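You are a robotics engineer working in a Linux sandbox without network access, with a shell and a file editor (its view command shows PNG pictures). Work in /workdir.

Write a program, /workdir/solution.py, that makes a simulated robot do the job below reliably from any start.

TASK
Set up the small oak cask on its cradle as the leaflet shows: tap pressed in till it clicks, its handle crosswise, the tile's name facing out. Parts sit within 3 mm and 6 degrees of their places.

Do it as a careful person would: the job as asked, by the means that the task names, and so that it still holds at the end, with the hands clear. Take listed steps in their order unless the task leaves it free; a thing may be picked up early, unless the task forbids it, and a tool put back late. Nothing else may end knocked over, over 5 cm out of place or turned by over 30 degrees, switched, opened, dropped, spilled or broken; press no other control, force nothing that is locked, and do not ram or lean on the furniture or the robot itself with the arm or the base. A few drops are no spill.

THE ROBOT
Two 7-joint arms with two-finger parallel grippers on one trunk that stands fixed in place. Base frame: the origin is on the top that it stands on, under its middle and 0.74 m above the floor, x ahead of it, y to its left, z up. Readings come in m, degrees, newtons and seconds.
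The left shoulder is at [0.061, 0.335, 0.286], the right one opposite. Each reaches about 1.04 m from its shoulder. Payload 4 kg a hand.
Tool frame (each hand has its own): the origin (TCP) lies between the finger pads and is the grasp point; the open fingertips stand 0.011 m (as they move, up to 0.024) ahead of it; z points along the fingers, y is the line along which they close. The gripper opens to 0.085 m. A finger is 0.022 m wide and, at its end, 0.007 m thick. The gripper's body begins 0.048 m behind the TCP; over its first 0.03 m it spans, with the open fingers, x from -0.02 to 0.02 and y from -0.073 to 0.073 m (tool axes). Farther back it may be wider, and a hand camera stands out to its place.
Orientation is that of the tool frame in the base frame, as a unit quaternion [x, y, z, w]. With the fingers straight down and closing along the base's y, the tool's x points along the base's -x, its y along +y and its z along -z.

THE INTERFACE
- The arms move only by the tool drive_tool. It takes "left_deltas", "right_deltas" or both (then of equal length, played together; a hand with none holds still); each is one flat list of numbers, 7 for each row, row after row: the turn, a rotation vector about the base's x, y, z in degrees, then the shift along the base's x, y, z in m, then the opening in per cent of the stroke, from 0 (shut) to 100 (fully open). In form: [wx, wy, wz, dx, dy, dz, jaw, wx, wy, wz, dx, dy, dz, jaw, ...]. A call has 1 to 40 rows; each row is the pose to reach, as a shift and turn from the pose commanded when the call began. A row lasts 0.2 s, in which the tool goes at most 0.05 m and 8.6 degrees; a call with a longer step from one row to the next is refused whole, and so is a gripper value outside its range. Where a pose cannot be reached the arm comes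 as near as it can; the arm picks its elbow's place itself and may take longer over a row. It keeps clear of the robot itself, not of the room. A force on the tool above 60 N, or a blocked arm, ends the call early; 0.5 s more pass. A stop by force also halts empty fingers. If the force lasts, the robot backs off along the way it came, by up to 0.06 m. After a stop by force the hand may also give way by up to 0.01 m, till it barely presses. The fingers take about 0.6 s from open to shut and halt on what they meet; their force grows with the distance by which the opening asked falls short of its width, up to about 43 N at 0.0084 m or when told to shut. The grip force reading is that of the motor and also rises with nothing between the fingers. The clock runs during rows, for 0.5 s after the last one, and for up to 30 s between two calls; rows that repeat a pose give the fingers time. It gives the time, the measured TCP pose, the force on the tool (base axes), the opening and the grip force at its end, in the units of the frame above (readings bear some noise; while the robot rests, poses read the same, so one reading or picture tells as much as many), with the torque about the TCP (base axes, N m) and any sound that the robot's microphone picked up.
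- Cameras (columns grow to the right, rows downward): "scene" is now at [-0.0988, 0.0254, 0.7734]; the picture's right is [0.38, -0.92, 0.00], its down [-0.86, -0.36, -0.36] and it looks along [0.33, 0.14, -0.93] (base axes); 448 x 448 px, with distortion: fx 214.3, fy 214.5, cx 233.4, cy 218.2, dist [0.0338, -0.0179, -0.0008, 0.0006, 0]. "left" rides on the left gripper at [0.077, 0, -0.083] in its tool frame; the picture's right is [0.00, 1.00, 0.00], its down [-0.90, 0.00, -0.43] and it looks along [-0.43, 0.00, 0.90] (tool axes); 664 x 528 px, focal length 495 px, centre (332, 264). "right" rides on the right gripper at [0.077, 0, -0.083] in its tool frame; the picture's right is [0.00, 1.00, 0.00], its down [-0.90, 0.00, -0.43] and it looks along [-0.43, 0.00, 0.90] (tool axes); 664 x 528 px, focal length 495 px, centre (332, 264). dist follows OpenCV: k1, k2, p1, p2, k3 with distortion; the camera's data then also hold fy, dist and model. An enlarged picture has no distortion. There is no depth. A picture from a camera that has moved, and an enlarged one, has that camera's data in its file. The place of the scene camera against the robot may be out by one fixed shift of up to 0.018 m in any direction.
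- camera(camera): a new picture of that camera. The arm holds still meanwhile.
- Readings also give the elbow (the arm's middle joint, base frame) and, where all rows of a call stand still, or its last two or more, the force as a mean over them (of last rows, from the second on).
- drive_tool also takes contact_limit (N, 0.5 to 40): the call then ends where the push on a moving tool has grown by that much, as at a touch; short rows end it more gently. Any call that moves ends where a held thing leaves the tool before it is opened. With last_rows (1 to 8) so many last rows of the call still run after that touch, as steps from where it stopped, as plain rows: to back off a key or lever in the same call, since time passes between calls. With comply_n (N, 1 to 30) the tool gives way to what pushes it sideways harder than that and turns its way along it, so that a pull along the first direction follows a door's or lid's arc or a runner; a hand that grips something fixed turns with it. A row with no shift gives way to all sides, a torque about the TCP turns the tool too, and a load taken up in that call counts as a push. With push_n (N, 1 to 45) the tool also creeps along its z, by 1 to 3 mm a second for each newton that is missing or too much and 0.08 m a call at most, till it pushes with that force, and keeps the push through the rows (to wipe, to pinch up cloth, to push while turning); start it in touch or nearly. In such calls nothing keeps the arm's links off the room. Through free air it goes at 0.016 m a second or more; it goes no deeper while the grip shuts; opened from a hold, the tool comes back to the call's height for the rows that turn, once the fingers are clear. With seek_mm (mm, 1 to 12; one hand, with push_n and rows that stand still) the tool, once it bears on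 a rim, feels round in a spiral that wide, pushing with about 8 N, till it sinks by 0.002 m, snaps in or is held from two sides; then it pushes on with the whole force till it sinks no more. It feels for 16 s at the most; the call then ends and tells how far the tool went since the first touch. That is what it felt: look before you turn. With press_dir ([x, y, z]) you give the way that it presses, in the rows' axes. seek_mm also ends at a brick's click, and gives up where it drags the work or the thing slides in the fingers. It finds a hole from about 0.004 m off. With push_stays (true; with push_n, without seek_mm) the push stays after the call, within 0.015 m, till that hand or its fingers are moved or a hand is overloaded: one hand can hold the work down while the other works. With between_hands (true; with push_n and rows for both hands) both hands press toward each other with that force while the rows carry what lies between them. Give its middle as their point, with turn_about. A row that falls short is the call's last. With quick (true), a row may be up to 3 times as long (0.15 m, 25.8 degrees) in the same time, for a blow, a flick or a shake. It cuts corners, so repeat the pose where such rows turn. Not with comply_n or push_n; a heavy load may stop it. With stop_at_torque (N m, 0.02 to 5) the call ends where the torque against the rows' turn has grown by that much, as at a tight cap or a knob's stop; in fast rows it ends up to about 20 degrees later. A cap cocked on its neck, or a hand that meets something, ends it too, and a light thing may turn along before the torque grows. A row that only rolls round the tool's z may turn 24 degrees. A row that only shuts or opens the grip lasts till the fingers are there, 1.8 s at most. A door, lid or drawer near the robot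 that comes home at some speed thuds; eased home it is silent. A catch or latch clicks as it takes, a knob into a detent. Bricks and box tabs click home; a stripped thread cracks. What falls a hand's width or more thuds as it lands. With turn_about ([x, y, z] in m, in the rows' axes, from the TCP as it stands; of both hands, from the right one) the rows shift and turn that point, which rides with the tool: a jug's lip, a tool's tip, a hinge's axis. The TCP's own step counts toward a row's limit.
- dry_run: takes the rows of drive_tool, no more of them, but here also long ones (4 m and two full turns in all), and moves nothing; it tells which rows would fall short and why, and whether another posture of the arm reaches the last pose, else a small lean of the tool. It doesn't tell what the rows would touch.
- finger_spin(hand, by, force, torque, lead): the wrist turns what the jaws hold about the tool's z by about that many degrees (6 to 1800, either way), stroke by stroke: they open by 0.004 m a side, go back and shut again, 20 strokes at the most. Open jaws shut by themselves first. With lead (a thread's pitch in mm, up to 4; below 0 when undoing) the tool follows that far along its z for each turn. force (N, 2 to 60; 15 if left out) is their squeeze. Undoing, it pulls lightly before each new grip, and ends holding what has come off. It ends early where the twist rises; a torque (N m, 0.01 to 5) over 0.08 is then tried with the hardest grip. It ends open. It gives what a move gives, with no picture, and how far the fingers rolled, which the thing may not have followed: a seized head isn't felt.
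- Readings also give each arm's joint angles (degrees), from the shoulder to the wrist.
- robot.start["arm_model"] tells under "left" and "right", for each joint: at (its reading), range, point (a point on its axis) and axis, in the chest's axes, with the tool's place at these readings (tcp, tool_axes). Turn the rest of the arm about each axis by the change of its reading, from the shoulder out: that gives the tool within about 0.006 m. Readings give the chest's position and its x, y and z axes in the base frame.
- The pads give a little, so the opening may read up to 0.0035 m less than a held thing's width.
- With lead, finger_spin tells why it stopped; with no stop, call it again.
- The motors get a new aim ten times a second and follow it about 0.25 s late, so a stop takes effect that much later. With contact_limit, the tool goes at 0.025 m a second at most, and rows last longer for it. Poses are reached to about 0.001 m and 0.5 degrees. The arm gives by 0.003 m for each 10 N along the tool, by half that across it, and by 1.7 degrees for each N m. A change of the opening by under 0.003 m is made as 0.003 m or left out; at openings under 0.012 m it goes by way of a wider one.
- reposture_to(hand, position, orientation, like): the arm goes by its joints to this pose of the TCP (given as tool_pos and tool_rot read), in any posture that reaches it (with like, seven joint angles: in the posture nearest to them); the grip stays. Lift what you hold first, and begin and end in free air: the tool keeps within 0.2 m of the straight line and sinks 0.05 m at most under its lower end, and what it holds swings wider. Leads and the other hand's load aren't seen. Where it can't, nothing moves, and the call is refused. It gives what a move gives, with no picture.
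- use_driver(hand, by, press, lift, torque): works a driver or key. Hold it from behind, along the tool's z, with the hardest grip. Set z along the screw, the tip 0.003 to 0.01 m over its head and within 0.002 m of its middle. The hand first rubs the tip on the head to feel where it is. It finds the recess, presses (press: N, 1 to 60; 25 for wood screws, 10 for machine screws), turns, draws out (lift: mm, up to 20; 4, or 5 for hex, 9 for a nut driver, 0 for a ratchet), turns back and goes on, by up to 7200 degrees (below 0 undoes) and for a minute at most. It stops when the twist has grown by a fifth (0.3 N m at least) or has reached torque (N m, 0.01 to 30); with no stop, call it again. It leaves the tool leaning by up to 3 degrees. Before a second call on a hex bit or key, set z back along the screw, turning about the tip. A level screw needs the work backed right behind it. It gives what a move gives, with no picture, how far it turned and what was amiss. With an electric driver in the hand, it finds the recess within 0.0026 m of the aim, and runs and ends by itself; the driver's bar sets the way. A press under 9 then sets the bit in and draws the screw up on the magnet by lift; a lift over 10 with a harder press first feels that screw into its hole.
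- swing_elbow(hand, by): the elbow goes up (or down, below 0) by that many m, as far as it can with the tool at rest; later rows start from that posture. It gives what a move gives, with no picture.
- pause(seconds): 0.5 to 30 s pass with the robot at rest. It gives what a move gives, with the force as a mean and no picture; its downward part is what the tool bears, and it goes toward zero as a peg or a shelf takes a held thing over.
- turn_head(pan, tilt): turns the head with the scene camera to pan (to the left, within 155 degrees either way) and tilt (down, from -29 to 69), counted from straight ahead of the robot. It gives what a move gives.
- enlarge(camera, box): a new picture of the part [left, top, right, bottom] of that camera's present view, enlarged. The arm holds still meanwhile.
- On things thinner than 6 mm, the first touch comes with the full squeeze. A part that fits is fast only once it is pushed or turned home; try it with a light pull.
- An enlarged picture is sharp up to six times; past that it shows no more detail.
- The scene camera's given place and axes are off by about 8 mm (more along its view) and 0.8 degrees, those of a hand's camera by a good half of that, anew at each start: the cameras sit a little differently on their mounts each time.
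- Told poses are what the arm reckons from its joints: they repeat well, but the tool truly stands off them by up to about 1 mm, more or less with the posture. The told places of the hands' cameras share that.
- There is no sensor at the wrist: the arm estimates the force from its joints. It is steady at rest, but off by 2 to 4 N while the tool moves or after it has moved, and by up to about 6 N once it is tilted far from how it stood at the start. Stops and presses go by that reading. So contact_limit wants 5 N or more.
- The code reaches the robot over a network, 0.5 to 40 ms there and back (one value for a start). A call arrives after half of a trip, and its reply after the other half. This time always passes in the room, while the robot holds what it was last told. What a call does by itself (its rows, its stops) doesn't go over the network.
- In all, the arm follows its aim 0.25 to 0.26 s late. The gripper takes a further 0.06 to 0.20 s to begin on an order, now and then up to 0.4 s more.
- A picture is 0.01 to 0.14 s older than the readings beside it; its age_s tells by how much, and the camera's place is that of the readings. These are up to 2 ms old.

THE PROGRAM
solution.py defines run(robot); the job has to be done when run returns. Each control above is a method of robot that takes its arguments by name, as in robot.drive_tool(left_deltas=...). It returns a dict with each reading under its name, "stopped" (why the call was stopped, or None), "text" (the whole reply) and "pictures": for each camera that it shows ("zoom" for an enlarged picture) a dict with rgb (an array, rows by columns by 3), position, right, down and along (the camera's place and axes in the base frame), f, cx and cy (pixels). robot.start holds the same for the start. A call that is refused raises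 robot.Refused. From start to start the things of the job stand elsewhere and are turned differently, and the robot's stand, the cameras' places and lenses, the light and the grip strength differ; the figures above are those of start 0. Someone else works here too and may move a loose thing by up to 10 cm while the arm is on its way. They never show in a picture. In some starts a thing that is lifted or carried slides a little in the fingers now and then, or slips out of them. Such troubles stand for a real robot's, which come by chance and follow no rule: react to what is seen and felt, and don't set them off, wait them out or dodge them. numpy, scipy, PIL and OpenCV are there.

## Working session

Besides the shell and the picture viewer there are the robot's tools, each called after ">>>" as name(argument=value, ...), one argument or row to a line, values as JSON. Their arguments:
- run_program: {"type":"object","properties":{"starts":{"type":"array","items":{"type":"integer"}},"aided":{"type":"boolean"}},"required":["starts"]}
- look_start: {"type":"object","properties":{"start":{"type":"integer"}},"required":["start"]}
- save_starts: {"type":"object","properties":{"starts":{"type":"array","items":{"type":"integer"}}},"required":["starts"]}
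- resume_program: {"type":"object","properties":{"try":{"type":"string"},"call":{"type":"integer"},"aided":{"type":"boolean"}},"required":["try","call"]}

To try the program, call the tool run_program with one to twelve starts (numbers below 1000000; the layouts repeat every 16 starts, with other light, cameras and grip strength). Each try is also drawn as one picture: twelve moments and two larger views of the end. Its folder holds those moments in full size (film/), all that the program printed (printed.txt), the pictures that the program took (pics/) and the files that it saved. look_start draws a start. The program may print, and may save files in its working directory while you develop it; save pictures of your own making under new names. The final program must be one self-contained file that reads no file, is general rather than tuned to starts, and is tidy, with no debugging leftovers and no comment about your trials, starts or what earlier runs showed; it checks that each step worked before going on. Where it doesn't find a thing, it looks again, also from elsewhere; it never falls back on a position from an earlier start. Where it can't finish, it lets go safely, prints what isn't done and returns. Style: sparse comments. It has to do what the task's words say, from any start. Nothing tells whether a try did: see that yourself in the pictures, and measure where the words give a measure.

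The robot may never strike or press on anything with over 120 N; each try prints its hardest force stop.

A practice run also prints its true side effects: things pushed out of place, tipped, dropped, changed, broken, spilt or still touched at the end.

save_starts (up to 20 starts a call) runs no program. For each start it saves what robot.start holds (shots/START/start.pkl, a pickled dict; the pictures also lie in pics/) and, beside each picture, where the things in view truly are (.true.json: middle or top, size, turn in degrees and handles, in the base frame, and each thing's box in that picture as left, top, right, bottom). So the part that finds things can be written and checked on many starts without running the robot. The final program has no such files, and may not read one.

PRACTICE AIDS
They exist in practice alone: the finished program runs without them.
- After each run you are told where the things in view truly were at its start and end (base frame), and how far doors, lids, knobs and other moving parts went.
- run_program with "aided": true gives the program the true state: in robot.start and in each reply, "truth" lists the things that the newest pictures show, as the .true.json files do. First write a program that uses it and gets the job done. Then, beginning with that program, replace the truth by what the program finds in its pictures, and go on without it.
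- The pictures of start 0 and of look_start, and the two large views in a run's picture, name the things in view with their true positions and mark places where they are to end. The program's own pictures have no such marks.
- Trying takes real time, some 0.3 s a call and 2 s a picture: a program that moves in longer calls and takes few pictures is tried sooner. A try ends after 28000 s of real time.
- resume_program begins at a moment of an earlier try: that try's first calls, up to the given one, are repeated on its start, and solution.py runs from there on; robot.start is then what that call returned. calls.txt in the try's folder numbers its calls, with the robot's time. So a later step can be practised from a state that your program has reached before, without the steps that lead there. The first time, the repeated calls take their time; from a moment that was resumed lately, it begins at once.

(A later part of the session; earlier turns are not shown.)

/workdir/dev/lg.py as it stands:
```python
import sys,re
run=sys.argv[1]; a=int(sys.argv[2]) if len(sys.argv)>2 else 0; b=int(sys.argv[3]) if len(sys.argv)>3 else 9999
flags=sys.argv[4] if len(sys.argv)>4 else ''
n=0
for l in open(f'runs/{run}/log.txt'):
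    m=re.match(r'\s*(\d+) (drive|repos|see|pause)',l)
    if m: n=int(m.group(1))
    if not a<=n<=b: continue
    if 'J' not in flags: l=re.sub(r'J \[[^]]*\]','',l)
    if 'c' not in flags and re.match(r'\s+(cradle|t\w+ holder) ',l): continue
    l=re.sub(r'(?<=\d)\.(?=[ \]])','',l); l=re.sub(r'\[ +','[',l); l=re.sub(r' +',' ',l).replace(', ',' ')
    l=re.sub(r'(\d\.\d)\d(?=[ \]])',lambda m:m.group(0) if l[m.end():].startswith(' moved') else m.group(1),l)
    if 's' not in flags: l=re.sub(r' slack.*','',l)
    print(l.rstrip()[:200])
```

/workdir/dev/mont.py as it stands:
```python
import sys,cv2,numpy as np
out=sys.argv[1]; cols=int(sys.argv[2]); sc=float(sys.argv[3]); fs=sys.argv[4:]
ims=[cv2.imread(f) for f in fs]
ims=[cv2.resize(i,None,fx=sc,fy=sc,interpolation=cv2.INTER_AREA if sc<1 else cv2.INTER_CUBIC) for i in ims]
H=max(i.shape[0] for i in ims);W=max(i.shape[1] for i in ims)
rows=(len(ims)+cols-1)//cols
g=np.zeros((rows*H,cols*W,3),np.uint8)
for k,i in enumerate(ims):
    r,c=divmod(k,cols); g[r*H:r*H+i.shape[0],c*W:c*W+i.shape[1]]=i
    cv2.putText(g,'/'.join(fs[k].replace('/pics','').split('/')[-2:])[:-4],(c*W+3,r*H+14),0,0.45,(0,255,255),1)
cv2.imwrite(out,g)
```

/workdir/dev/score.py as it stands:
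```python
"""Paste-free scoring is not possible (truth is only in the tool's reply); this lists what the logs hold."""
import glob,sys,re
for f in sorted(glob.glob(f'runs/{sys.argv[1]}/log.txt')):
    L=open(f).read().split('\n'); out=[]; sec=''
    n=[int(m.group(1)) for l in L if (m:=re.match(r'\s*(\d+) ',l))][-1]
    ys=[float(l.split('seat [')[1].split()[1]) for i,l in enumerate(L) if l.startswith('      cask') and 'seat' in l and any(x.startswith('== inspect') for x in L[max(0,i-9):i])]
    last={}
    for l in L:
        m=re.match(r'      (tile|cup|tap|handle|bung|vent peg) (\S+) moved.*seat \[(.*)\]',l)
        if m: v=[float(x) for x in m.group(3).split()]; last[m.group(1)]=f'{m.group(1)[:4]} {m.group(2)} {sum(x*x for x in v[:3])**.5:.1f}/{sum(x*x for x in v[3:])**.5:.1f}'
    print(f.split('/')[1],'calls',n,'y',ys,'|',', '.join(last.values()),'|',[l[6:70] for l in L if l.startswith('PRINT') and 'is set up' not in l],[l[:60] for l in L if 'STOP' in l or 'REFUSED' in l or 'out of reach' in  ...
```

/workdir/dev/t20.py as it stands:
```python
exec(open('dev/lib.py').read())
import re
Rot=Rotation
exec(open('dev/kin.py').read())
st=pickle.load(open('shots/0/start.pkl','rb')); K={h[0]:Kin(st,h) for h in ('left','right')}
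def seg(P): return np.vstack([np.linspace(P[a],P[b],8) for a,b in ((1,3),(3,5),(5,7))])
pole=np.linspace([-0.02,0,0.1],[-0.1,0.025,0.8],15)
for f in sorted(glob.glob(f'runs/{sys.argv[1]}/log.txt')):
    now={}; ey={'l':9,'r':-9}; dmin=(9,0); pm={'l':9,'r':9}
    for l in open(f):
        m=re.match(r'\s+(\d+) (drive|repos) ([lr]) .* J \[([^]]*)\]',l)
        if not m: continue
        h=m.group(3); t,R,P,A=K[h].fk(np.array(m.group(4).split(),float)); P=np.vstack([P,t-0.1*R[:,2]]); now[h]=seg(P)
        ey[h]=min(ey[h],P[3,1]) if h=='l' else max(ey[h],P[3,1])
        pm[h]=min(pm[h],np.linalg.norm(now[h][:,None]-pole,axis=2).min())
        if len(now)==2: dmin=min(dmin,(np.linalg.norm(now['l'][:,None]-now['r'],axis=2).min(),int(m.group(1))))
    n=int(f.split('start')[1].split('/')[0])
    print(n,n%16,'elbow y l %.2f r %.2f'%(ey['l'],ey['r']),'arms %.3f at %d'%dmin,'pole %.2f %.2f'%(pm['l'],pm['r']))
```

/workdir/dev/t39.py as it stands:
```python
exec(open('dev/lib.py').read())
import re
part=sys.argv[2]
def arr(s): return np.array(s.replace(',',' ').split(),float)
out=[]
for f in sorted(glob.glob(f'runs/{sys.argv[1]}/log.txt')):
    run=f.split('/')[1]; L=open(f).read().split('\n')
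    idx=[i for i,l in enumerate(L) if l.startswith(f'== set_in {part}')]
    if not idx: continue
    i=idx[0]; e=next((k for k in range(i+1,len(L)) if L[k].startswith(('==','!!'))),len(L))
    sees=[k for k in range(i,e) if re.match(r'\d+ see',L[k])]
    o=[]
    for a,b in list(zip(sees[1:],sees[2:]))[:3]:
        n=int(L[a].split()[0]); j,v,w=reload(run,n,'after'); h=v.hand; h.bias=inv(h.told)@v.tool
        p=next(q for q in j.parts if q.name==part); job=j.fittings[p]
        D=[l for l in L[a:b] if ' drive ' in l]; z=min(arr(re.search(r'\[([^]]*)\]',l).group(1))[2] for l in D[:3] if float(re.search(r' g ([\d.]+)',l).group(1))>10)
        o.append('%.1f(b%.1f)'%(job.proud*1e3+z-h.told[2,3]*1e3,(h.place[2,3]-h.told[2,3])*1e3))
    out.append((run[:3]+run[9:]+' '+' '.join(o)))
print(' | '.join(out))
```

```bash
cd /workdir && python3 dev/lg.py 038_start144 52 90 | grep drive | awk '$6+0<43' | sed 's/F \[[^]]*\]//' | cut -c1-80; python3 dev/lg.py 036_start128 44 68 | grep drive | awk '$6+0<43' | sed 's/F \[[^]]*\]//' | cut -c1-80;  python3 dev/lg.py 036_start128 44 70 | grep " cup "
```

```text
 53 drive r [237.4 240 41.1]  [-3.8 -0.1 2.0] w 54.3 g 51.4
 57 drive r [237.3 240.2 41.1]  [0.6 0.3 2.5] w 54.3 g 51.9
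 61 drive r [237.2 240 40.9]  [-0.6 -0.6 4.7] w 53.6 g 48.4
 65 drive r [236.6 238.3 41.2]  [1.8 3.9 1.9] w 53.6 g 48.1
 69 drive r [236 238.9 40.7]  [0.8 0.7 2.3] w 53.6 g 48.5
 73 drive r [237.2 237.2 41.3]  [-2.0 1.7 4.5] w 53.6 g 48.1
 44 drive r [271 -152.6 27.9]  [-0.1 -0.6 0.5] w 75.9 g 0.0
 46 drive r [271.1 -152.4 28.2]  [-0.4 -0.6 0.6] w 54.5 g 44.5
 53 drive r [237.9 238.3 40.8]  [-0.5 -2.0 5.1] w 53.6 g 41.8
 57 drive r [238.2 238.3 40.8]  [-1.7 -2.7 5.1] w 53.6 g 41.9
 61 drive r [238 240.1 40.7]  [-2.4 -2.2 6.3] w 53.6 g 41.8
 65 drive r [237.1 237.9 40.6]  [0.5 1.1 4.9] w 53.6 g 41.7
 66 drive r [237.1 237.8 40.5]  [-0.4 -0.6 1.6] w 69.2 g 0.1
 cup 0.89 moved [-0.1 0.0 0 -0 -0 0 ]
== set_in cup 47
 cup 0.87 moved [-0.3 2.1 2.0 0.6 2.4 -0.0] inhand [3.0 -1.3 26.9]
 cup 0.87 moved [-0.1 -0.1 -0.1 0.0 0.0 -0.0] inhand [3.0 -1.4 26.9]
 cup 0.87 moved [0.3 -0.1 0.1 -0.0 0.1 -0.0] inhand [2.9 -1.4 27.0]
 cup 0.86 moved [-0.5 0.1 -0.0 -0.0 0.0 0.0] inhand [2.9 -1.4 27.0]
 cup 0.87 moved [0.3 -0.0 -1.1 -0.1 -0.0 -0.1] inhand [2.8 -1.4 27.0]
 cup 0.95 moved [-0.4 -0.3 -0.5 -0.6 0.0 -0.1] seat [-1.1 -0.4 0.6 -0.2 0.0 0 ]
```

```bash
cd /workdir && grep -B9 -m1 "TROUBLE" runs/038_start143/log.txt | cut -c1-130; python3 dev/score.py '038*' | cut -c1-150; for p in tile handle 'vent peg' bung; do python3 dev/t39.py '038_*' "$p"; done; grep -c UNLIKE runs/038*/log.txt | grep -v :0;  grep -c REFUSED runs/038*/log.txt | grep -v :0
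```

```text
  191 drive r [124.7   2.9 107.9] F [-1.0, -0.3, -1.5] [-2.1, 1.0, -0.1] w 74.1 g 0.1 J [ 79  22   1 123  -1  35 107]   
192 see r slack [ 0.    0.   -0.05 -0.01 -0.   -0.  ]
      tile holder 0.63 moved [ 0.   -0.44 -0.    0.   -0.    0.03] 
      vent peg 0.87 moved [ 0.39 -0.35  0.06  0.18  0.11  0.03] seat [0.39 0.07 0.06 0.18 0.11 0.  ]
  193 drive r [125.7   4.6  92.3] F [-1.0, -0.3, -1.5] [-0.1, 0.8, -0.1] w 32.8 g 0.2 J [ 79  25   1 123   0  32 107]   
  194 drive r [124.9   4.4  57. ] F [-1.0, -0.2, -1.6] [-1.2, 1.6, 0.9] w 32.8 g 0.1 J [ 79  30   0 125   0  25 107]   
195 see r slack [0. 0. 0. 0. 0. 0.]
      tile holder 0.23 moved [0. 0. 0. 0. 0. 0.] 
      vent peg 0.19 moved [-0.39 -0.07 -0.06 -0.18 -0.11 -0.  ] seat [0. 0. 0. 0. 0. 0.]
!! TROUBLE in take the vent peg is not where it was expected
038_start140 calls 219 y [1.47, 1.57] | tile 0.94 0.2/0.6, cup 0.95 0.4/0.3, tap 0.84 0.6/1.5, hand 0.78 0.4/2.4, bung 0.81 0.2/0.9, vent 0.81 0.4/0.6
038_start141 calls 217 y [0.24, 0.2] | tile 0.75 0.3/0.2, cup 0.98 0.4/0.2, tap 0.90 0.5/1.7, hand 0.90 0.6/1.4, bung 0.87 0.3/1.0, vent 0.78 0.3/0.4 
038_start142 calls 216 y [0.74, 0.75] | tile 0.74 0.2/0.8, cup 0.95 0.5/0.4, tap 0.86 0.5/1.3, hand 0.93 0.5/1.5, bung 0.86 0.1/1.0, vent 0.85 0.2/0.3
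038_start143 calls 235 y [0.96, 1.08] | tile 0.99 0.3/0.3, cup 0.94 0.2/0.4, tap 0.85 0.4/2.1, hand 0.85 0.4/1.5, bung 0.84 0.4/0.8, vent 0.87 0.3/0.6
038_start144 calls 247 y [] | tile 1.00 0.8/0.8 | ['Trying again: the cup did not go in.', 'Trying again: the cup did not go in.', 'Trying again: the 
038_start145 calls 219 y [-0.17, -0.18] | tile 0.77 0.2/0.4, cup 0.97 0.7/0.3, tap 0.92 0.4/2.1, hand 0.85 0.7/1.5, bung 0.85 0.2/0.6, vent 0.80 0.2/0
038_start146 calls 212 y [1.09, 1.25] | tile 0.72 0.5/0.6, cup 0.43 2.6/5.2, tap 0.90 0.6/2.1, hand 0.87 0.5/1.5, bung 0.80 0.2/0.1, vent 0.81 0.3/0.4
038_start147 calls 256 y [1.69, 0.68, 0.66] | tile 0.87 0.1/0.3, cup 0.85 0.8/0.3, tap 0.92 0.3/1.8, hand 0.79 0.1/1.9, bung 0.83 0.2/0.5, vent 0.81 0
038_start148 calls 230 y [0.81, 1.02] | tile 0.77 0.1/0.8, cup 0.96 0.2/0.3, tap 0.85 0.6/2.1, hand 0.88 0.5/1.6, bung 0.85 0.4/0.6, vent 0.89 0.2/0.2
038_start149 calls 219 y [0.22, 0.13] | tile 0.75 0.3/0.3, cup 0.96 0.7/0.3, tap 0.96 0.5/2.8, hand 0.82 0.5/2.0, bung 0.84 0.2/0.5, vent 0.80 0.3/0.2
038_start150 calls 219 y [-0.15, -0.24] | tile 0.79 0.1/0.6, cup 0.95 0.6/0.3, tap 0.92 0.4/1.7, hand 0.80 0.4/1.2, bung 0.78 0.2/0.8, vent 0.80 0.2/0
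038_start151 calls 221 y [0.93, 0.87] | tile 0.74 0.1/0.4, cup 0.94 0.6/0.4, tap 0.87 0.7/2.2, hand 0.93 0.5/0.7, bung 0.87 0.4/0.3, vent 0.89 0.1/0.2
038140 -0.1(b-0.6) | 038141 0.5(b-0.3) | 038142 1.1(b0.3) | 038143 0.5(b-0.1) | 038144 1.0(b0.1) | 038145 0.1(b-0.0) | 038146 0.4(b-0.4) | 038147 0.4(b-0.2) | 038148 0.1(b-0.1) | 038149 -0.2(b-0.2) | 038150 -0.0(b0.2) | 038151 0.5(b-0.6)
038140 1.1(b0.1) | 038141 0.1(b-0.7) | 038142 -1.2(b-1.6) | 038143 -0.1(b0.1) | 038145 0.6(b-0.2) | 038146 -0.0(b-0.6) | 038147 -0.8(b-1.2) | 038148 0.4(b0.1) | 038149 8.7(b-1.2) | 038150 -0.7(b-0.9) | 038151 8.5(b-0.8)
038140 -0.4(b0.0) | 038141 -0.6(b0.3) | 038142 -0.7(b0.2) | 038143 0.4(b-0.0) | 038145 -0.9(b0.2) | 038146 0.5(b0.3) | 038147 -0.8(b0.2) | 038148 -1.5(b0.2) | 038149 -1.0(b0.2) | 038150 0.1(b0.4) | 038151 -1.5(b-0.1)
038140 3.0(b-0.7) | 038141 5.5(b-0.4) | 038142 1.6(b-0.2) | 038143 0.1(b-0.0) | 038145 3.9(b-0.6) | 038146 0.2(b-0.1) | 038147 2.9(b-0.2) | 038148 2.2(b-0.3) | 038149 3.9(b-0.5) | 038150 3.8(b-0.2) | 038151 -0.6(b-0.4)
```

```bash
cd /workdir && python3 dev/mont.py dev/m.png 3 0.6 runs/038_start143/v192.jpg runs/038_start143/v195.jpg runs/038_start147/v217.jpg 2>/dev/null || python3 dev/mont.py dev/m.png 2 0.6 runs/038_start143/v192.jpg runs/038_start143/v195.jpg; grep -E "^== " runs/038_start147/log.txt | grep -E "set_in|centre|inspect|press" | awk '{printf "%s %s@%s, ",$2,$3,$NF}'; python3 dev/t20.py '038*'
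```

```text
set_in tile@28, set_in cup@47, set_in tap@97, press_home tap@131, set_in handle@153, press_home handle@163, centre_cask 172@172, inspect cask@172, inspect cask@186, set_in bung@198, press_home bung@208, set_in vent@231, press_home vent@241, centre_cask 250@250, inspect cask@250, 140 12 elbow y l 0.19 r -0.01 arms 0.161 at 132 pole 0.19 0.19
141 13 elbow y l 0.19 r -0.01 arms 0.186 at 145 pole 0.19 0.16
142 14 elbow y l 0.19 r -0.01 arms 0.189 at 136 pole 0.19 0.15
143 15 elbow y l 0.19 r 0.04 arms 0.164 at 151 pole 0.19 0.15
144 0 elbow y l 0.19 r 0.03 arms 0.155 at 199 pole 0.19 0.19
145 1 elbow y l 0.19 r 0.01 arms 0.162 at 147 pole 0.19 0.21
146 2 elbow y l 0.19 r -0.04 arms 0.164 at 140 pole 0.19 0.14
147 3 elbow y l 0.19 r 0.01 arms 0.187 at 166 pole 0.19 0.23
148 4 elbow y l 0.19 r 0.02 arms 0.165 at 139 pole 0.19 0.18
149 5 elbow y l 0.19 r -0.01 arms 0.165 at 128 pole 0.19 0.18
150 6 elbow y l 0.19 r -0.01 arms 0.185 at 146 pole 0.19 0.16
151 7 elbow y l 0.19 r 0.02 arms 0.167 at 143 pole 0.19 0.19
```

View /workdir/dev/m.png

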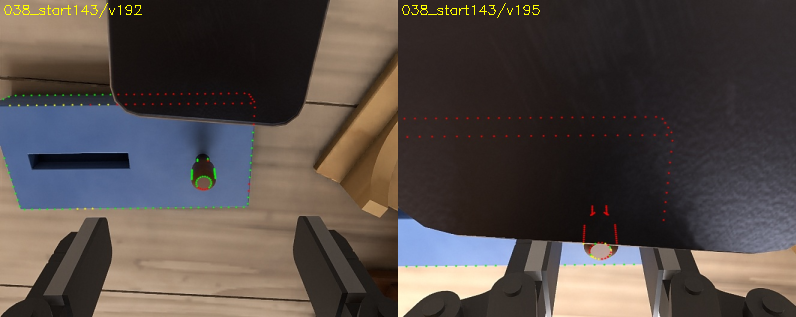

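```bash
cd /workdir && python3 dev/lg.py 038_start147 97 131 s | sed 's/\] \[[^]]*\] w/] w/' | cut -c1-130; grep -A1 "== plan tap" runs/038_start147/log.txt; for f in runs/03[68]*/log.txt; do awk '/^== set_in tap/{a=$NF} /^== press_home tap/{printf "%s ",$NF-a; exit}' $f; done
```

```text
 97 drive r [334.5 130.8 184 ] F [0.6 -0.6 -1.5] w 70.7 g 27.5
== set_in tap 97
 98 drive l [335.9 342.2 104.5] F [0.6 0.8 0.4] w 24.1 g 46.4
99 see l slack [-0.0 -0.0 -0.0 0.0 -0.0 -0 ]
 cask 0.53 moved [-0.9 -1.4 0 0.5 1.0 0.1] seat [0.0 -2.5 0.0 0.0 1.2 0.0]
 tap 0.75 moved [-0 0.4 -1.3 -0.1 -0.3 -0.0] inhand [0.7 -0.0 16.4]
 100 drive l [333.2 318.4 107.4] F [1.2 -0.8 0.8] w 24.1 g 47.2
101 see l slack [-0.0 0.0 0.0 -0 -0.0 0 ]
 cask 0.41 moved [0.1 0.1 0.0 -0.0 -1.5 -0.1] seat [0.3 -2.2 0.0 0.0 -0.3 -0.1 ]
 tap 0.78 moved [-0.2 0.0 -0.1 -0.0 -0.0 -0.1] inhand [0.6 -0.0 16.5 ]
 102 drive l [334.6 313.1 107.4] F [1.0 0.6 -1.5] w 24.1 g 46.4
 103 drive l [334.9 311.9 107.9] F [-3.0 20.7 2.0] w 24.1 g 46.4
 104 drive l [334.3 318 107.4] F [0.5 -0.6 0.6] w 24.1 g 46.4
105 see l slack [0.0 0.0 0.1 -0 -0.0 0.0]
 cask 0.37 moved [0.2 -0.5 -0 0.0 -0.1 0.0] seat [0.3 -2.2 0.0 0.0 -0.5 -0.1 ]
 tap 0.75 moved [0.4 0.1 0.0 -0.0 0.0 0.0] inhand [0.7 -0.0 16.4]
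 106 drive l [334.9 312.8 107.8] F [0.5 -0.3 -0.1] w 24.1 g 46.6
 107 drive l [335 311.8 108.1] F [-4.4 19.6 2.9] w 24.1 g 46.8
 108 drive l [334.7 317.7 107.7] F [0.1 -0.7 0.4] w 24.1 g 47.1
109 see l slack [0.0 0.0 0.0 0 -0.0 0.0]
 cask 0.39 moved [0.1 -0.0 -0.0 -0 0.0 -0.0] seat [0.2 -2.0 0.0 0.0 -0.4 -0.1]
 tap 0.79 moved [-0.0 -0.2 0.2 -0.0 -0.0 -0.0] inhand [0.6 -0.0 16.5]
 110 drive l [335.4 312.6 109.2] F [-1.0 0.6 0.7] w 24.1 g 46.7
 111 drive l [335.6 311.6 110 ] F [-4.5 20.0 3.8] w 24.1 g 47.2
 112 drive l [335.3 317.8 107.7] F [0.7 -1.0 1.1] w 24.1 g 46.8
113 see l slack [0.0 0.0 0.1 0.0 -0.0 0.0]
 cask 0.42 moved [0.2 -0.1 0.0 0.0 -0.2 -0.0] seat [0.3 -1.9 0.1 0.1 -0.7 -0.1]
 tap 0.82 moved [0.1 0.2 -0.2 0.1 0.3 -0.0] inhand [0.7 -0.1 16.5]
 114 drive l [335 313 106.1] F [1.0 0.6 0.8] w 24.1 g 46.8
 115 drive l [335.3 311.4 106.5] F [-4.2 18.4 2.9] w 24.1 g 46.5
 116 drive l [335.5 317.5 108 ] F [1.2 -1.4 -0.7] w 24.1 g 46.6
117 see l slack [0.0 0.0 0.6 -0.0 -0.0 0.0]
 cask 0.45 moved [-0.0 0.3 0.0 0.0 -0.4 -0.1] seat [0.3 -1.4 0.1 0.1 -1.2 -0.2]
 tap 0.80 moved [-0.5 -0.1 -0.6 -0.0 -0.0 0.0] inhand [0.6 -0.0 16.6]
 118 drive l [336.8 312.8 108.3] F [-0.1 -1.0 -0.5] w 24.1 g 47.0
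 119 drive l [337 311.2 109 ] F [-4.2 18.4 1.1] w 24.1 g 46.7
 120 drive l [335.4 317.2 109.1] F [0.9 -1.7 0.4] w 24.1 g 46.6
121 see l slack [0.0 0.0 0.4 -0.0 -0.0 0.0]
 cask 0.46 moved [0.1 -0.3 -0.0 -0.0 0.1 0 ] seat [0.2 -1.6 0.1 0.1 -1.1 -0.2]
 tap 0.70 moved [0.0 0.1 0.3 -0.0 -0.4 0 ] inhand [0.6 -0.0 16.5]
 122 drive l [334.8 312.5 107.7] F [0.2 1.0 0.9] w 24.1 g 46.4
 123 drive l [334.1 310.7 108.7] F [-3.9 18.2 2.4] w 24.1 g 47.1
 124 drive l [335.5 316.6 108.2] F [-1.5 -2.2 1.3] w 24.1 g 46.6
125 see l slack [0.0 0.0 0.1 -0.0 -0.0 0.0]
 cask 0.48 moved [0.2 -0.3 -0.0 0.0 0.2 0.0] seat [0.2 -1.6 0.1 0.1 -0.8 -0.2]
 tap 0.73 moved [0.2 -0.1 0.2 -0.0 -0.0 -0.0] inhand [0.5 -0.0 16.5]
 126 drive l [335.8 312.2 111.8] F [0.2 0.3 -0.2] w 24.1 g 46.8
 127 drive l [335.9 303.1 111.4] F [0.0 0.6 -1.0] w 24.1 g 46.9
 128 drive l [336.3 294.4 110.5] F [-1.0 9.4 2.0] w 24.1 g 46.9
 129 drive l [335.9 291.1 110 ] F [0.1 0.3 1.0] w 37.7 g 0.1
 130 drive l [335 311 144.8] F [-1.2 -1.9 -2.1] w 37.7 g 0.1
131 see l slack [0 0.0 0.1 -0.0 -0.0 0 ]
 cask 0.14 moved [-0.2 2.1 -0.0 -0.0 0.4 0.0] seat [0.0 0.4 0.0 0.0 -0.3 -0.0]
 tap 0.86 moved [0.1 -0.2 -1.3 -1.3 -0.4 -0.4 ] seat [-0.1 1.0 1.7 -0.9 -0.4 -0.4]
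== hold_down 131
== press_home tap 131
== plan tap 77
   plan: side -84.0 -90.0 lean 30.0 roll 0.0
11 10 10 10 10 10 10 10 10 10 10 10 10 10 10 10 10 10 34 10 10 10 10 
```

```bash
cd /workdir && python3 dev/mont.py dev/m.png 2 1.1 runs/038_start147/v099.jpg runs/038_start147/v101.jpg runs/038_start147/v125.jpg runs/036_start131/v100.jpg 2>&1 | tail -1;  python3 dev/lg.py 038_start147 72 97 cs | grep -v " drive \| repos " | cut -c1-130; python3 dev/lg.py 036_start131 95 102 cs | grep -v " drive \| repos " | cut -c1-130
```

```text
72 see l slack [-0 0.1 -0.1 -0.0 0 0 ]
 cradle 0.85 moved [-0.0 -0.0 -0 0 -0 -0.0]
 cask 0.93 moved [-0.1 -1.9 -2.7 -2.1 -0.3 0.2] inhand [36.1 58.3 78.8]
77 see l slack [-0 0.2 -0.2 -0.0 0.0 0.0]
 cradle 0.86 moved [0.0 -0.0 -0 0 0 0.0]
 cask 0.93 moved [0.3 -0.7 -0.6 -0.6 -0.0 0.5] seat [0.3 -1.1 -0.5 -0.5 -0.0 0.3]
== fit_part tap 77
== take tap 77
== plan tap 77
 plan: side -84.0 -90.0 lean 30.0 roll 0.0
80 see l slack [0 -0.0 -0.8 -0 0 -0 ]
 tap holder 1.00 moved [0.7 -0.0 -0.0 -0 -0 0.0]
 tap 0.71 moved [-0.6 -0.0 0.1 0.1 -0.6 0.0] seat [0.1 -0.1 0.1 0.1 -0.6 0.0]
83 see l slack [0.0 -0.0 -0.9 0.0 -0.0 -0 ]
 tap holder 0.88 moved [0.1 -0.2 -0.0 0 -0.0 -0.1]
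 tap 0.78 moved [0.0 0.1 -0.1 -0.9 0.5 -0.1] seat [0.3 -0.1 0.0 -0.7 -0.1 0.0]
== hold_down 85
90 see r slack [0.0 -0.1 0.1 -0.0 0.0 0.0]
 cradle 0.73 moved [0.8 1.1 -0 -0.0 -0.0 0.2]
 cask 0.90 moved [0.3 1.2 0.5 0.0 0.2 -0.1] seat [-0.1 -1.1 0.0 -0.4 0.1 -0.0]
== set_in tap 97
== set_in tap 95
97 see l slack [0.0 -0.1 -1.0 0 0.0 0 ]
 cradle 0.97 moved [0.5 1.1 -0.0 -0.0 -0 -0.2 ]
 cask 0.93 moved [0.6 0.6 -0 0.2 -0.1 -0.0] seat [-0.1 -0.8 0.0 -0.0 0.0 0 ]
 tap 0.79 moved [-0.6 -0.1 -0.1 1.0 -1.2 0.3] inhand [0.3 0.1 16.3]
99 see l slack [0.0 -0.0 -1.1 -0.0 -0.0 0 ]
 cradle 0.98 moved [0.0 0.2 -0.0 -0.0 0 -0.0]
 cask 0.91 moved [0.0 0.3 0.0 0.1 0.2 -0.0] seat [-0.1 -0.8 0.1 0.1 0.2 -0.0]
 tap 0.81 moved [-0.2 -0.0 -0.0 0.3 0.0 -0.0] inhand [0.3 0.1 16.3]
```

```bash
cd /workdir && wc -l src/*.py && cat src/60_job.py
```

```text
  108 src/00_geom.py
  107 src/10_shape.py
  120 src/20_parts.py
  208 src/30_fit.py
  112 src/35_find.py
   80 src/40_arm.py
  146 src/45_hand.py
  158 src/50_bench.py
  362 src/60_job.py
  146 src/65_cask.py
  105 src/70_run.py
 1652 total


# ---------------------------------------------------------------- how each part is held and where it goes

def grip(side, lean, tip, width):
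    """The tool's pose on a part, from where its fingertips are (mm)."""
    return back(hover(side, lean, np.array(tip) * MM), fingertip(width * MM))


@dataclass
class Grip:
    """The tool's pose on a part; the jaws open by spare beyond its width, and let go of it short of its seat."""
    hold: np.ndarray
    width: float
    cost: float
    spare: float = 0.02
    short: float = 0.0

    @property
    def opening(self):
        return min(self.width + self.spare, 0.085)

    @property
    def release(self):
        return self.opening - self.spare / 3


def grips(sides, leans, tip, width):
    return [Grip(grip(side, lean, tip, width), width * MM, abs(lean - leans[0]) / 4) for side in sides for lean in leans]


@dataclass
class Fitting:
    """A part goes into seat on its support, from depth (m) along out, and is pressed at butt (mm) with force (N)."""
    part: Part
    hand: Hand
    grips: list
    support: Part
    seat: np.ndarray
    depth: float
    turns: tuple = (0,)
    butt: tuple = (0, 0, 0)
    force: float = 0
    out: tuple = (0, 0, 1)
    steady: bool = False
    clicks: bool = False
    tight: bool = False
    grip: Grip = None
    source: np.ndarray = None

    def goal(self, height=0.0):
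        return self.support.place @ self.seat @ shift(height * np.array(self.out))

    @property
    def proud(self):
        return (inv(self.goal()) @ self.part.place)[:3, 3] @ self.out

    @property
    def askew(self):
        distance, degrees = apart(self.part.T, self.seat)
        return distance > 0.003 or degrees > 4

    def way_in(self, option, goal):
        """The tool's poses from above the seat till the part is pressed home."""
        end = above(goal, option.short) @ option.hold
        entry = goal @ shift((self.depth + 0.025) * np.array(self.out)) @ option.hold
        return [entry, end, back(end, 0.04), goal @ self.thumb(option.hold)]

    def thumb(self, hold):
        """The pose on the part of shut fingers that press on its butt; beside the other hand they lean as in hold."""
        hold = hold if self.steady else hover(yaw_of(hold))
        corner = 0.007 * np.clip(-5 * hold[:3, 0] @ self.out, -1, 1) * hold[:3, 0]
        return back(pose(hold[:3, :3], np.array(self.butt) * MM - corner), fingertip(0))


ROUND = tuple(range(0, 360, 30))
LEANS = (0, -15, 15, -30, 30)
SADDLE = shift(0, 0, 0.1183)
SADDLED = (0.4, 3, 0.3, 0.3, 2, 0.3)
PINCHED = (3, 3, 3, 3, 2, 3)
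RIM = shift(0, -0.072, 0.05)
SAG = RIM @ turn(EX, -11.7) @ shift(0, 0.074, -0.049)
HALF_SAG = between(np.eye(4), SAG, 0.5)
HOLD_DOWN = 44
NUDGES = ((0, 0), (0, 0), (2, 0), (-2, 0), (0, 1.2), (0, -1.2), (4, 0), (-4, 0))


def rim_grip(slew):
    """The tool's pose on the cask with the top of the blind end's rim between the pads, slew degrees off its axis."""
    a = np.radians(slew)
    tip = np.array([-slew ** 2 / 270, -71.9 - 6.3 * np.sin(a) + 4.7 * np.cos(a), 49.3]) * MM
    ahead = np.array([-np.sin(a), np.cos(a), 0])
    return back(frame(ahead, np.cross(ahead, EZ), tip), fingertip(0.01))


def tipped(rest, degrees, drawn=0.0):
    """The cask's pose with its blind end raised over the far saddle's edge, and drawn back over that by so many mm."""
    def heel(y):
        return shift(0, y * MM, -belly(y) * MM)

    return rest @ heel(50) @ turn(EX, -degrees) @ inv(heel(50 + drawn))


def way_up(rest):
    """The cask's poses off its chock, tipped so that it hangs under the pinch with little leverage on it."""
    way = [tipped(rest, degrees, degrees) for degrees in (7, 16, 25)]
    return [*way, above(way[-1], 0.028)]


def way_over(rest, seat):
    """The cask's poses on from there, till it hangs just over its seat."""
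    return [above(tipped(rest, 36, 30), 0.085), above(tipped(seat, 36), 0.075), above(tipped(seat, 25), 0.03)]


def tile_grips():
    return [Grip(grip(side, lean, (way * lean / 3, 0, 18), 8.2), 0.0082, abs(lean) / 4)
            for side, way in ((0, -1), (180, 1)) for lean in LEANS]


def tap_grips():
    on_block = grips((180,), (20, 15, 25, 10, 30), (0, 0, -7), 23.8) + grips((0,), (-30, -35, -40, -45), (3, 0, -6), 23.8)
    on_shank = [Grip(turn(EX, roll) @ grip(180, lean, (26 + 0.3 * lean, 0, abs(roll) / 3 - 9), 19), 0.0195, 10 + abs(roll) / 2, 0.01)
                for roll in (-15, -11, -7, 7, 11, 15) for lean in (10, 15, 20)]
    return on_block + on_shank


def handle_grips():
    on_faces = [Grip(grip(side, lean, (0, 0, 30), 10), 0.01, 15 + abs(lean) / 4, 0.0055, 0.01)
                for side in (90, 270) for lean in range(-25, 26, 5)]
    return grips((0, 180), (*LEANS, -10, 10), (0, 0, 23), 38) + on_faces


# ---------------------------------------------------------------- the job

class Job(Bench):
    def __init__(self, robot):
        super().__init__(robot)
        self.held_down = False
        self.fittings = {job.part: job for job in (
            Fitting(self.tile, self.right, tile_grips(), self.cradle, flat(0.088, 0, 90, 0.014), 0.01),
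            Fitting(self.cup, self.right, grips(ROUND, LEANS[:3], (0, 0, 10), 55.5),
                    self.cradle, shift(0, 0.1163, 0.012), 0.004, ROUND),
            Fitting(self.tap, self.left, tap_grips(), self.cask, flat(0, 0.1165, -90, -0.0265), 0.018,
                    butt=(-13, 0, -3), force=52, out=(-1, 0, 0), steady=True, clicks=True),
            Fitting(self.handle, self.left, handle_grips(), self.tap, shift(0, 0, -0.0063), 0.0177,
                    (0, 180), (0, 0, 44), 16, steady=True),
            Fitting(self.bung, self.left, grips(ROUND, LEANS, (0, 0, 20), 27.2),
                    self.cask, shift(0, 0, 0.046), 0.016, ROUND, (0, 0, 34), 34, tight=True),
            Fitting(self.peg, self.right, grips(ROUND, LEANS, (0, 0, 22), 12.7),
                    self.bung, shift(0, 0, 0.016), 0.018, ROUND, (0, 0, 40), 16))}

    def other(self, hand):
        return self.right if hand is self.left else self.left

    def park(self, hand):
        if hand is self.right:
            self.let_up()
        if apart(hand.place, hand.home)[0] > 0.02:
            hand.travel([hand.home])

    def look_round(self):
        def over(x, y):
            return np.array([x, y, 0])

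        self.survey(self.left, {self.tap_holder: (over(0.28, 0.52), 0.26)},
                    [(over(0.27, 0.49), 0.52, 0), (over(0.27, 0.47), 0.44, -70, 15), (over(0.27, 0.47), 0.36, 70, 20),
                     (over(0.33, 0.68), 0.5, 40), (over(0.35, 0.33), 0.5, -40)])
        self.park(self.left)
        self.survey(self.right, {self.cradle: (over(0.3, 0.17), 0.2), self.cask: (over(0.11, 0.16), 0.16),
                                 self.cup: (over(0.3, -0.08), 0.25), self.tile_holder: (over(0.16, -0.1), 0.22)},
                    [(over(0.24, 0.17), 0.52, 90), (over(0.25, -0.03), 0.54, 30), (over(0.25, 0.12), 0.42, -10, 20),
                     (over(0.25, -0.15), 0.5, 90), (over(0.36, 0.05), 0.55, 0)])
        self.cask.expect(None, self.cask.T, CHOCKED)

    # ------------------------------------------------------------ small parts

    def plan(self, job):
        """Picks the grip and the turn in the seat that leave most room for gripper, camera and arm; gives the path."""
        part, rooms, plans = job.part, {}, []

        def room(tool, opening):
            key = np.round(tool, 4).tobytes()
            if key not in rooms:
                rooms[key] = min(self.room_for(tool, opening, (part,)) / MM, 14)
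                rooms[key] -= 10 * (not all(self.in_sight(back(tool, d), carry(tool, 0.018 * EZ), (part,)) for d in (0, 0.03)))
            return rooms[key]

        for option in job.grips:
            for yaw in job.turns:
                goal = job.goal() @ turn(EZ, yaw)
                start, end = part.place @ option.hold, above(goal, option.short) @ option.hold
                least = min(room(start, option.opening), room(end, option.release))
                if least > 0:
                    path = [back(start, 0.05), start, above(start, 0.1), above(between(start, end, 0.5), 0.08),
                            *job.way_in(option, goal)]
                    worth = job.hand.arm.follow(path)[1]
                    plans.append((least + 2 * min(least, 4) + worth - option.cost - apart(start, end)[1] / 30, option, yaw, path))
        score, job.grip, yaw, path = max(plans, key=itemgetter(0), default=(-100, None, 0, None))
        if score < -50:
            raise Trouble(f'no room to take the {part.name}')
        job.seat = job.seat @ turn(EZ, yaw)
        return path

    def grasp(self, job):
        part, hand = job.part, job.hand
        hand.travel(self.plan(job))
        self.see(hand, part)
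        hand.move(back(part.place @ job.grip.hold, 0.035), opening=job.grip.opening)
        hand.move(part.place @ job.grip.hold, step=0.006)
        self.see(hand, part)
        hand.open(0)
        if abs(hand.width - job.grip.width) > 0.003:
            hand.open(job.grip.opening)
            raise Trouble(f'missed the {part.name}')
        job.source, T = part.place, inv(hand.place) @ part.place
        centred = shift(0, -carry(T, job.grip.hold[:3, 3])[1], 0) @ T
        part.expect(hand, centred, HELD)

    def take(self, job):
        self.grasp(job)
        job.hand.move(above(job.hand.place, 0.025), step=0.006)

    def carry_to(self, hand, part, goal):
        """Carries the held part to goal over the lowest way that is clear."""
        end = goal @ inv(part.T)
        load = carry(part.T, part.shape.edges(EX + EY + EZ)[0])
        for height in np.arange(max(hand.place[2, 3], end[2, 3]) + 0.01, 0.4, 0.02):
            way = [above(T, height - T[2, 3]) for T in (hand.place, end)]
            if all(min(self.room_for(T, hand.width, (part,)), self.clearance(carry(T, load), (part,))) > 0.018
                   for T in interpolate(way, 0.025, 10)):
                break
        hand.move(*way, end, step=0.025, swing=5)

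    def try_in(self, job, nudge):
        """One gentle try at the seat, off the aim by nudge (mm along and across the camera's line of sight)."""
        part, hand = job.part, job.hand

        def tool_at(height, aside=(0, 0, 0)):
            return shift(aside) @ job.goal(height) @ inv(part.T)

        hand.move(tool_at(job.depth + 0.007), step=0.008)
        if self.study(hand.look(), job.support, part)[part] < SEEN:
            raise Missing(part)
        out = job.goal()[:3, :3] @ job.out
        across = unit(np.cross(out, hand.place[:3, 0] + hand.place[:3, 2] / 2))
        aside = (nudge[0] * np.cross(across, out) + nudge[1] * across) * MM
        hand.move(tool_at(job.depth + 0.002, aside), step=0.003)
        hand.zero()
        hand.reach(tool_at(max(job.depth - 0.007, -0.001), aside), step=0.002)
        if job.proud < job.depth - 0.002 and job.depth > 0.007 and hand.load @ out < 9:
            hand.reach(tool_at(job.grip.short - 0.001, aside / 2), step=0.003)
        return job.proud < job.grip.short + (0.6 if job.tight else 0.4) * (job.depth - job.grip.short)

    def set_in(self, job):
        part, hand = job.part, job.hand
        self.carry_to(hand, part, job.goal(job.depth + 0.03))
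        self.see(hand, part, on=job.support)
        try:
            if not any(self.try_in(job, nudge) for nudge in NUDGES):
                raise Trouble(f'the {part.name} did not go in')
        except Trouble:
            if hand.width > job.grip.width / 2:
                hand.reach(job.goal(job.depth + 0.03) @ inv(part.T), step=0.008)
            raise
        self.let_go(job)

    def let_go(self, job):
        part, hand = job.part, job.hand
        part.sit(job.support, job.seat, LOOSE)
        part.T = above(part.T, -job.grip.short)
        hand.open(job.grip.release)
        hand.move(back(hand.place, 0.04), step=0.012)
        self.see(hand, part)

    def straighten(self, job):
        """Turns a part that sits askew to its seat, without drawing it out."""
        self.grasp(job)
        job.hand.reach(job.goal(job.grip.short) @ inv(job.part.T), step=0.002, swing=1)
        self.let_go(job)

    def press_home(self, job):
        """Presses the part in with shut fingers; one that clicks, till it does."""
        hand, heard = job.hand, len(self.readings['sounds'])
        out = job.goal()[:3, :3] @ job.out
        thumb = job.goal(max(job.proud, 0)) @ job.thumb(job.grip.hold)
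        lifted = shift(0.007 * out) @ thumb
        hand.move(back(lifted, 0.03), step=0.012, opening=0)
        hand.move(lifted, step=0.008)
        hand.zero()
        hand.reach(thumb, step=0.003)

        def press(force):
            backing = {self.right: HOLD_DOWN * EZ - job.clicks * np.clip(force - 12, 0, 26) * out}
            bear({hand: force * out, **(backing if job.steady else {})})

        def clicked():
            return any('snap' in sound or 'click' in sound for sound in self.readings['sounds'][heard:])

        for force in np.arange(10, job.force + 1, 6):
            press(force)
            if clicked():
                break
        for _ in range(4):
            press(0)
            if hand.load @ out < 5:
                break
        hand.reach(lifted, back(lifted, 0.03), step=0.008)
        hand.open(job.grip.opening)
        if job.clicks:
            if not clicked():
                raise Trouble(f'the {job.part.name} did not click')
            job.part.expect(job.support, job.seat, SEATED)
            job.clicks = job.force = 0
        self.see(hand, job.part)

    def back_up(self, job):
        if job.steady and job.force:
            self.hold_down()

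    def fit_part(self, part):
        job, in_hand = self.fittings[part], part.held
        if not (job.steady and job.force):
            self.park(self.other(job.hand))
        if part.parent is not job.support:
            if not in_hand:
                self.take(job)
            self.back_up(job)
            if in_hand:
                job.hand.travel([above(T, 0.03) for T in job.way_in(job.grip, job.goal())])
            self.set_in(job)
        elif job.askew and not job.clicks:
            self.back_up(job)
            self.straighten(job)
        if job.force:
            self.back_up(job)
            self.press_home(job)
        self.confirm(job)

    def confirm(self, job):
        if job.askew:
            if apart(job.part.T, job.seat)[0] > max(job.depth / 2, 0.003):
                job.part.come_loose()
            raise Trouble(f'the {job.part.name} does not sit right')
        job.part.sit(job.support, job.seat, SEATED)
        job.force = 0

    def read_tile(self):
        """Finds out which face of the tile bears the name."""
        tile = self.tile
        for _ in range(2):
            facing = yaw_of(tile.place) - 90
            sides = facing + np.array([0, 25, -25, 50, -50])
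            for viewpoint in self.viewpoints(self.right, carry(tile.place, 0.024 * EZ), 0.24, sides, (40, 30))[:1]:
                self.right.travel([viewpoint])
                view = self.right.look()
                if self.study(view, tile)[tile] < SEEN:
                    raise Missing(tile)
                if printed(view, tile):
                    return
            tile.expect(tile.parent, tile.T @ turn(EZ, 180), SEATED)
        raise Trouble('saw no name on the tile')
```

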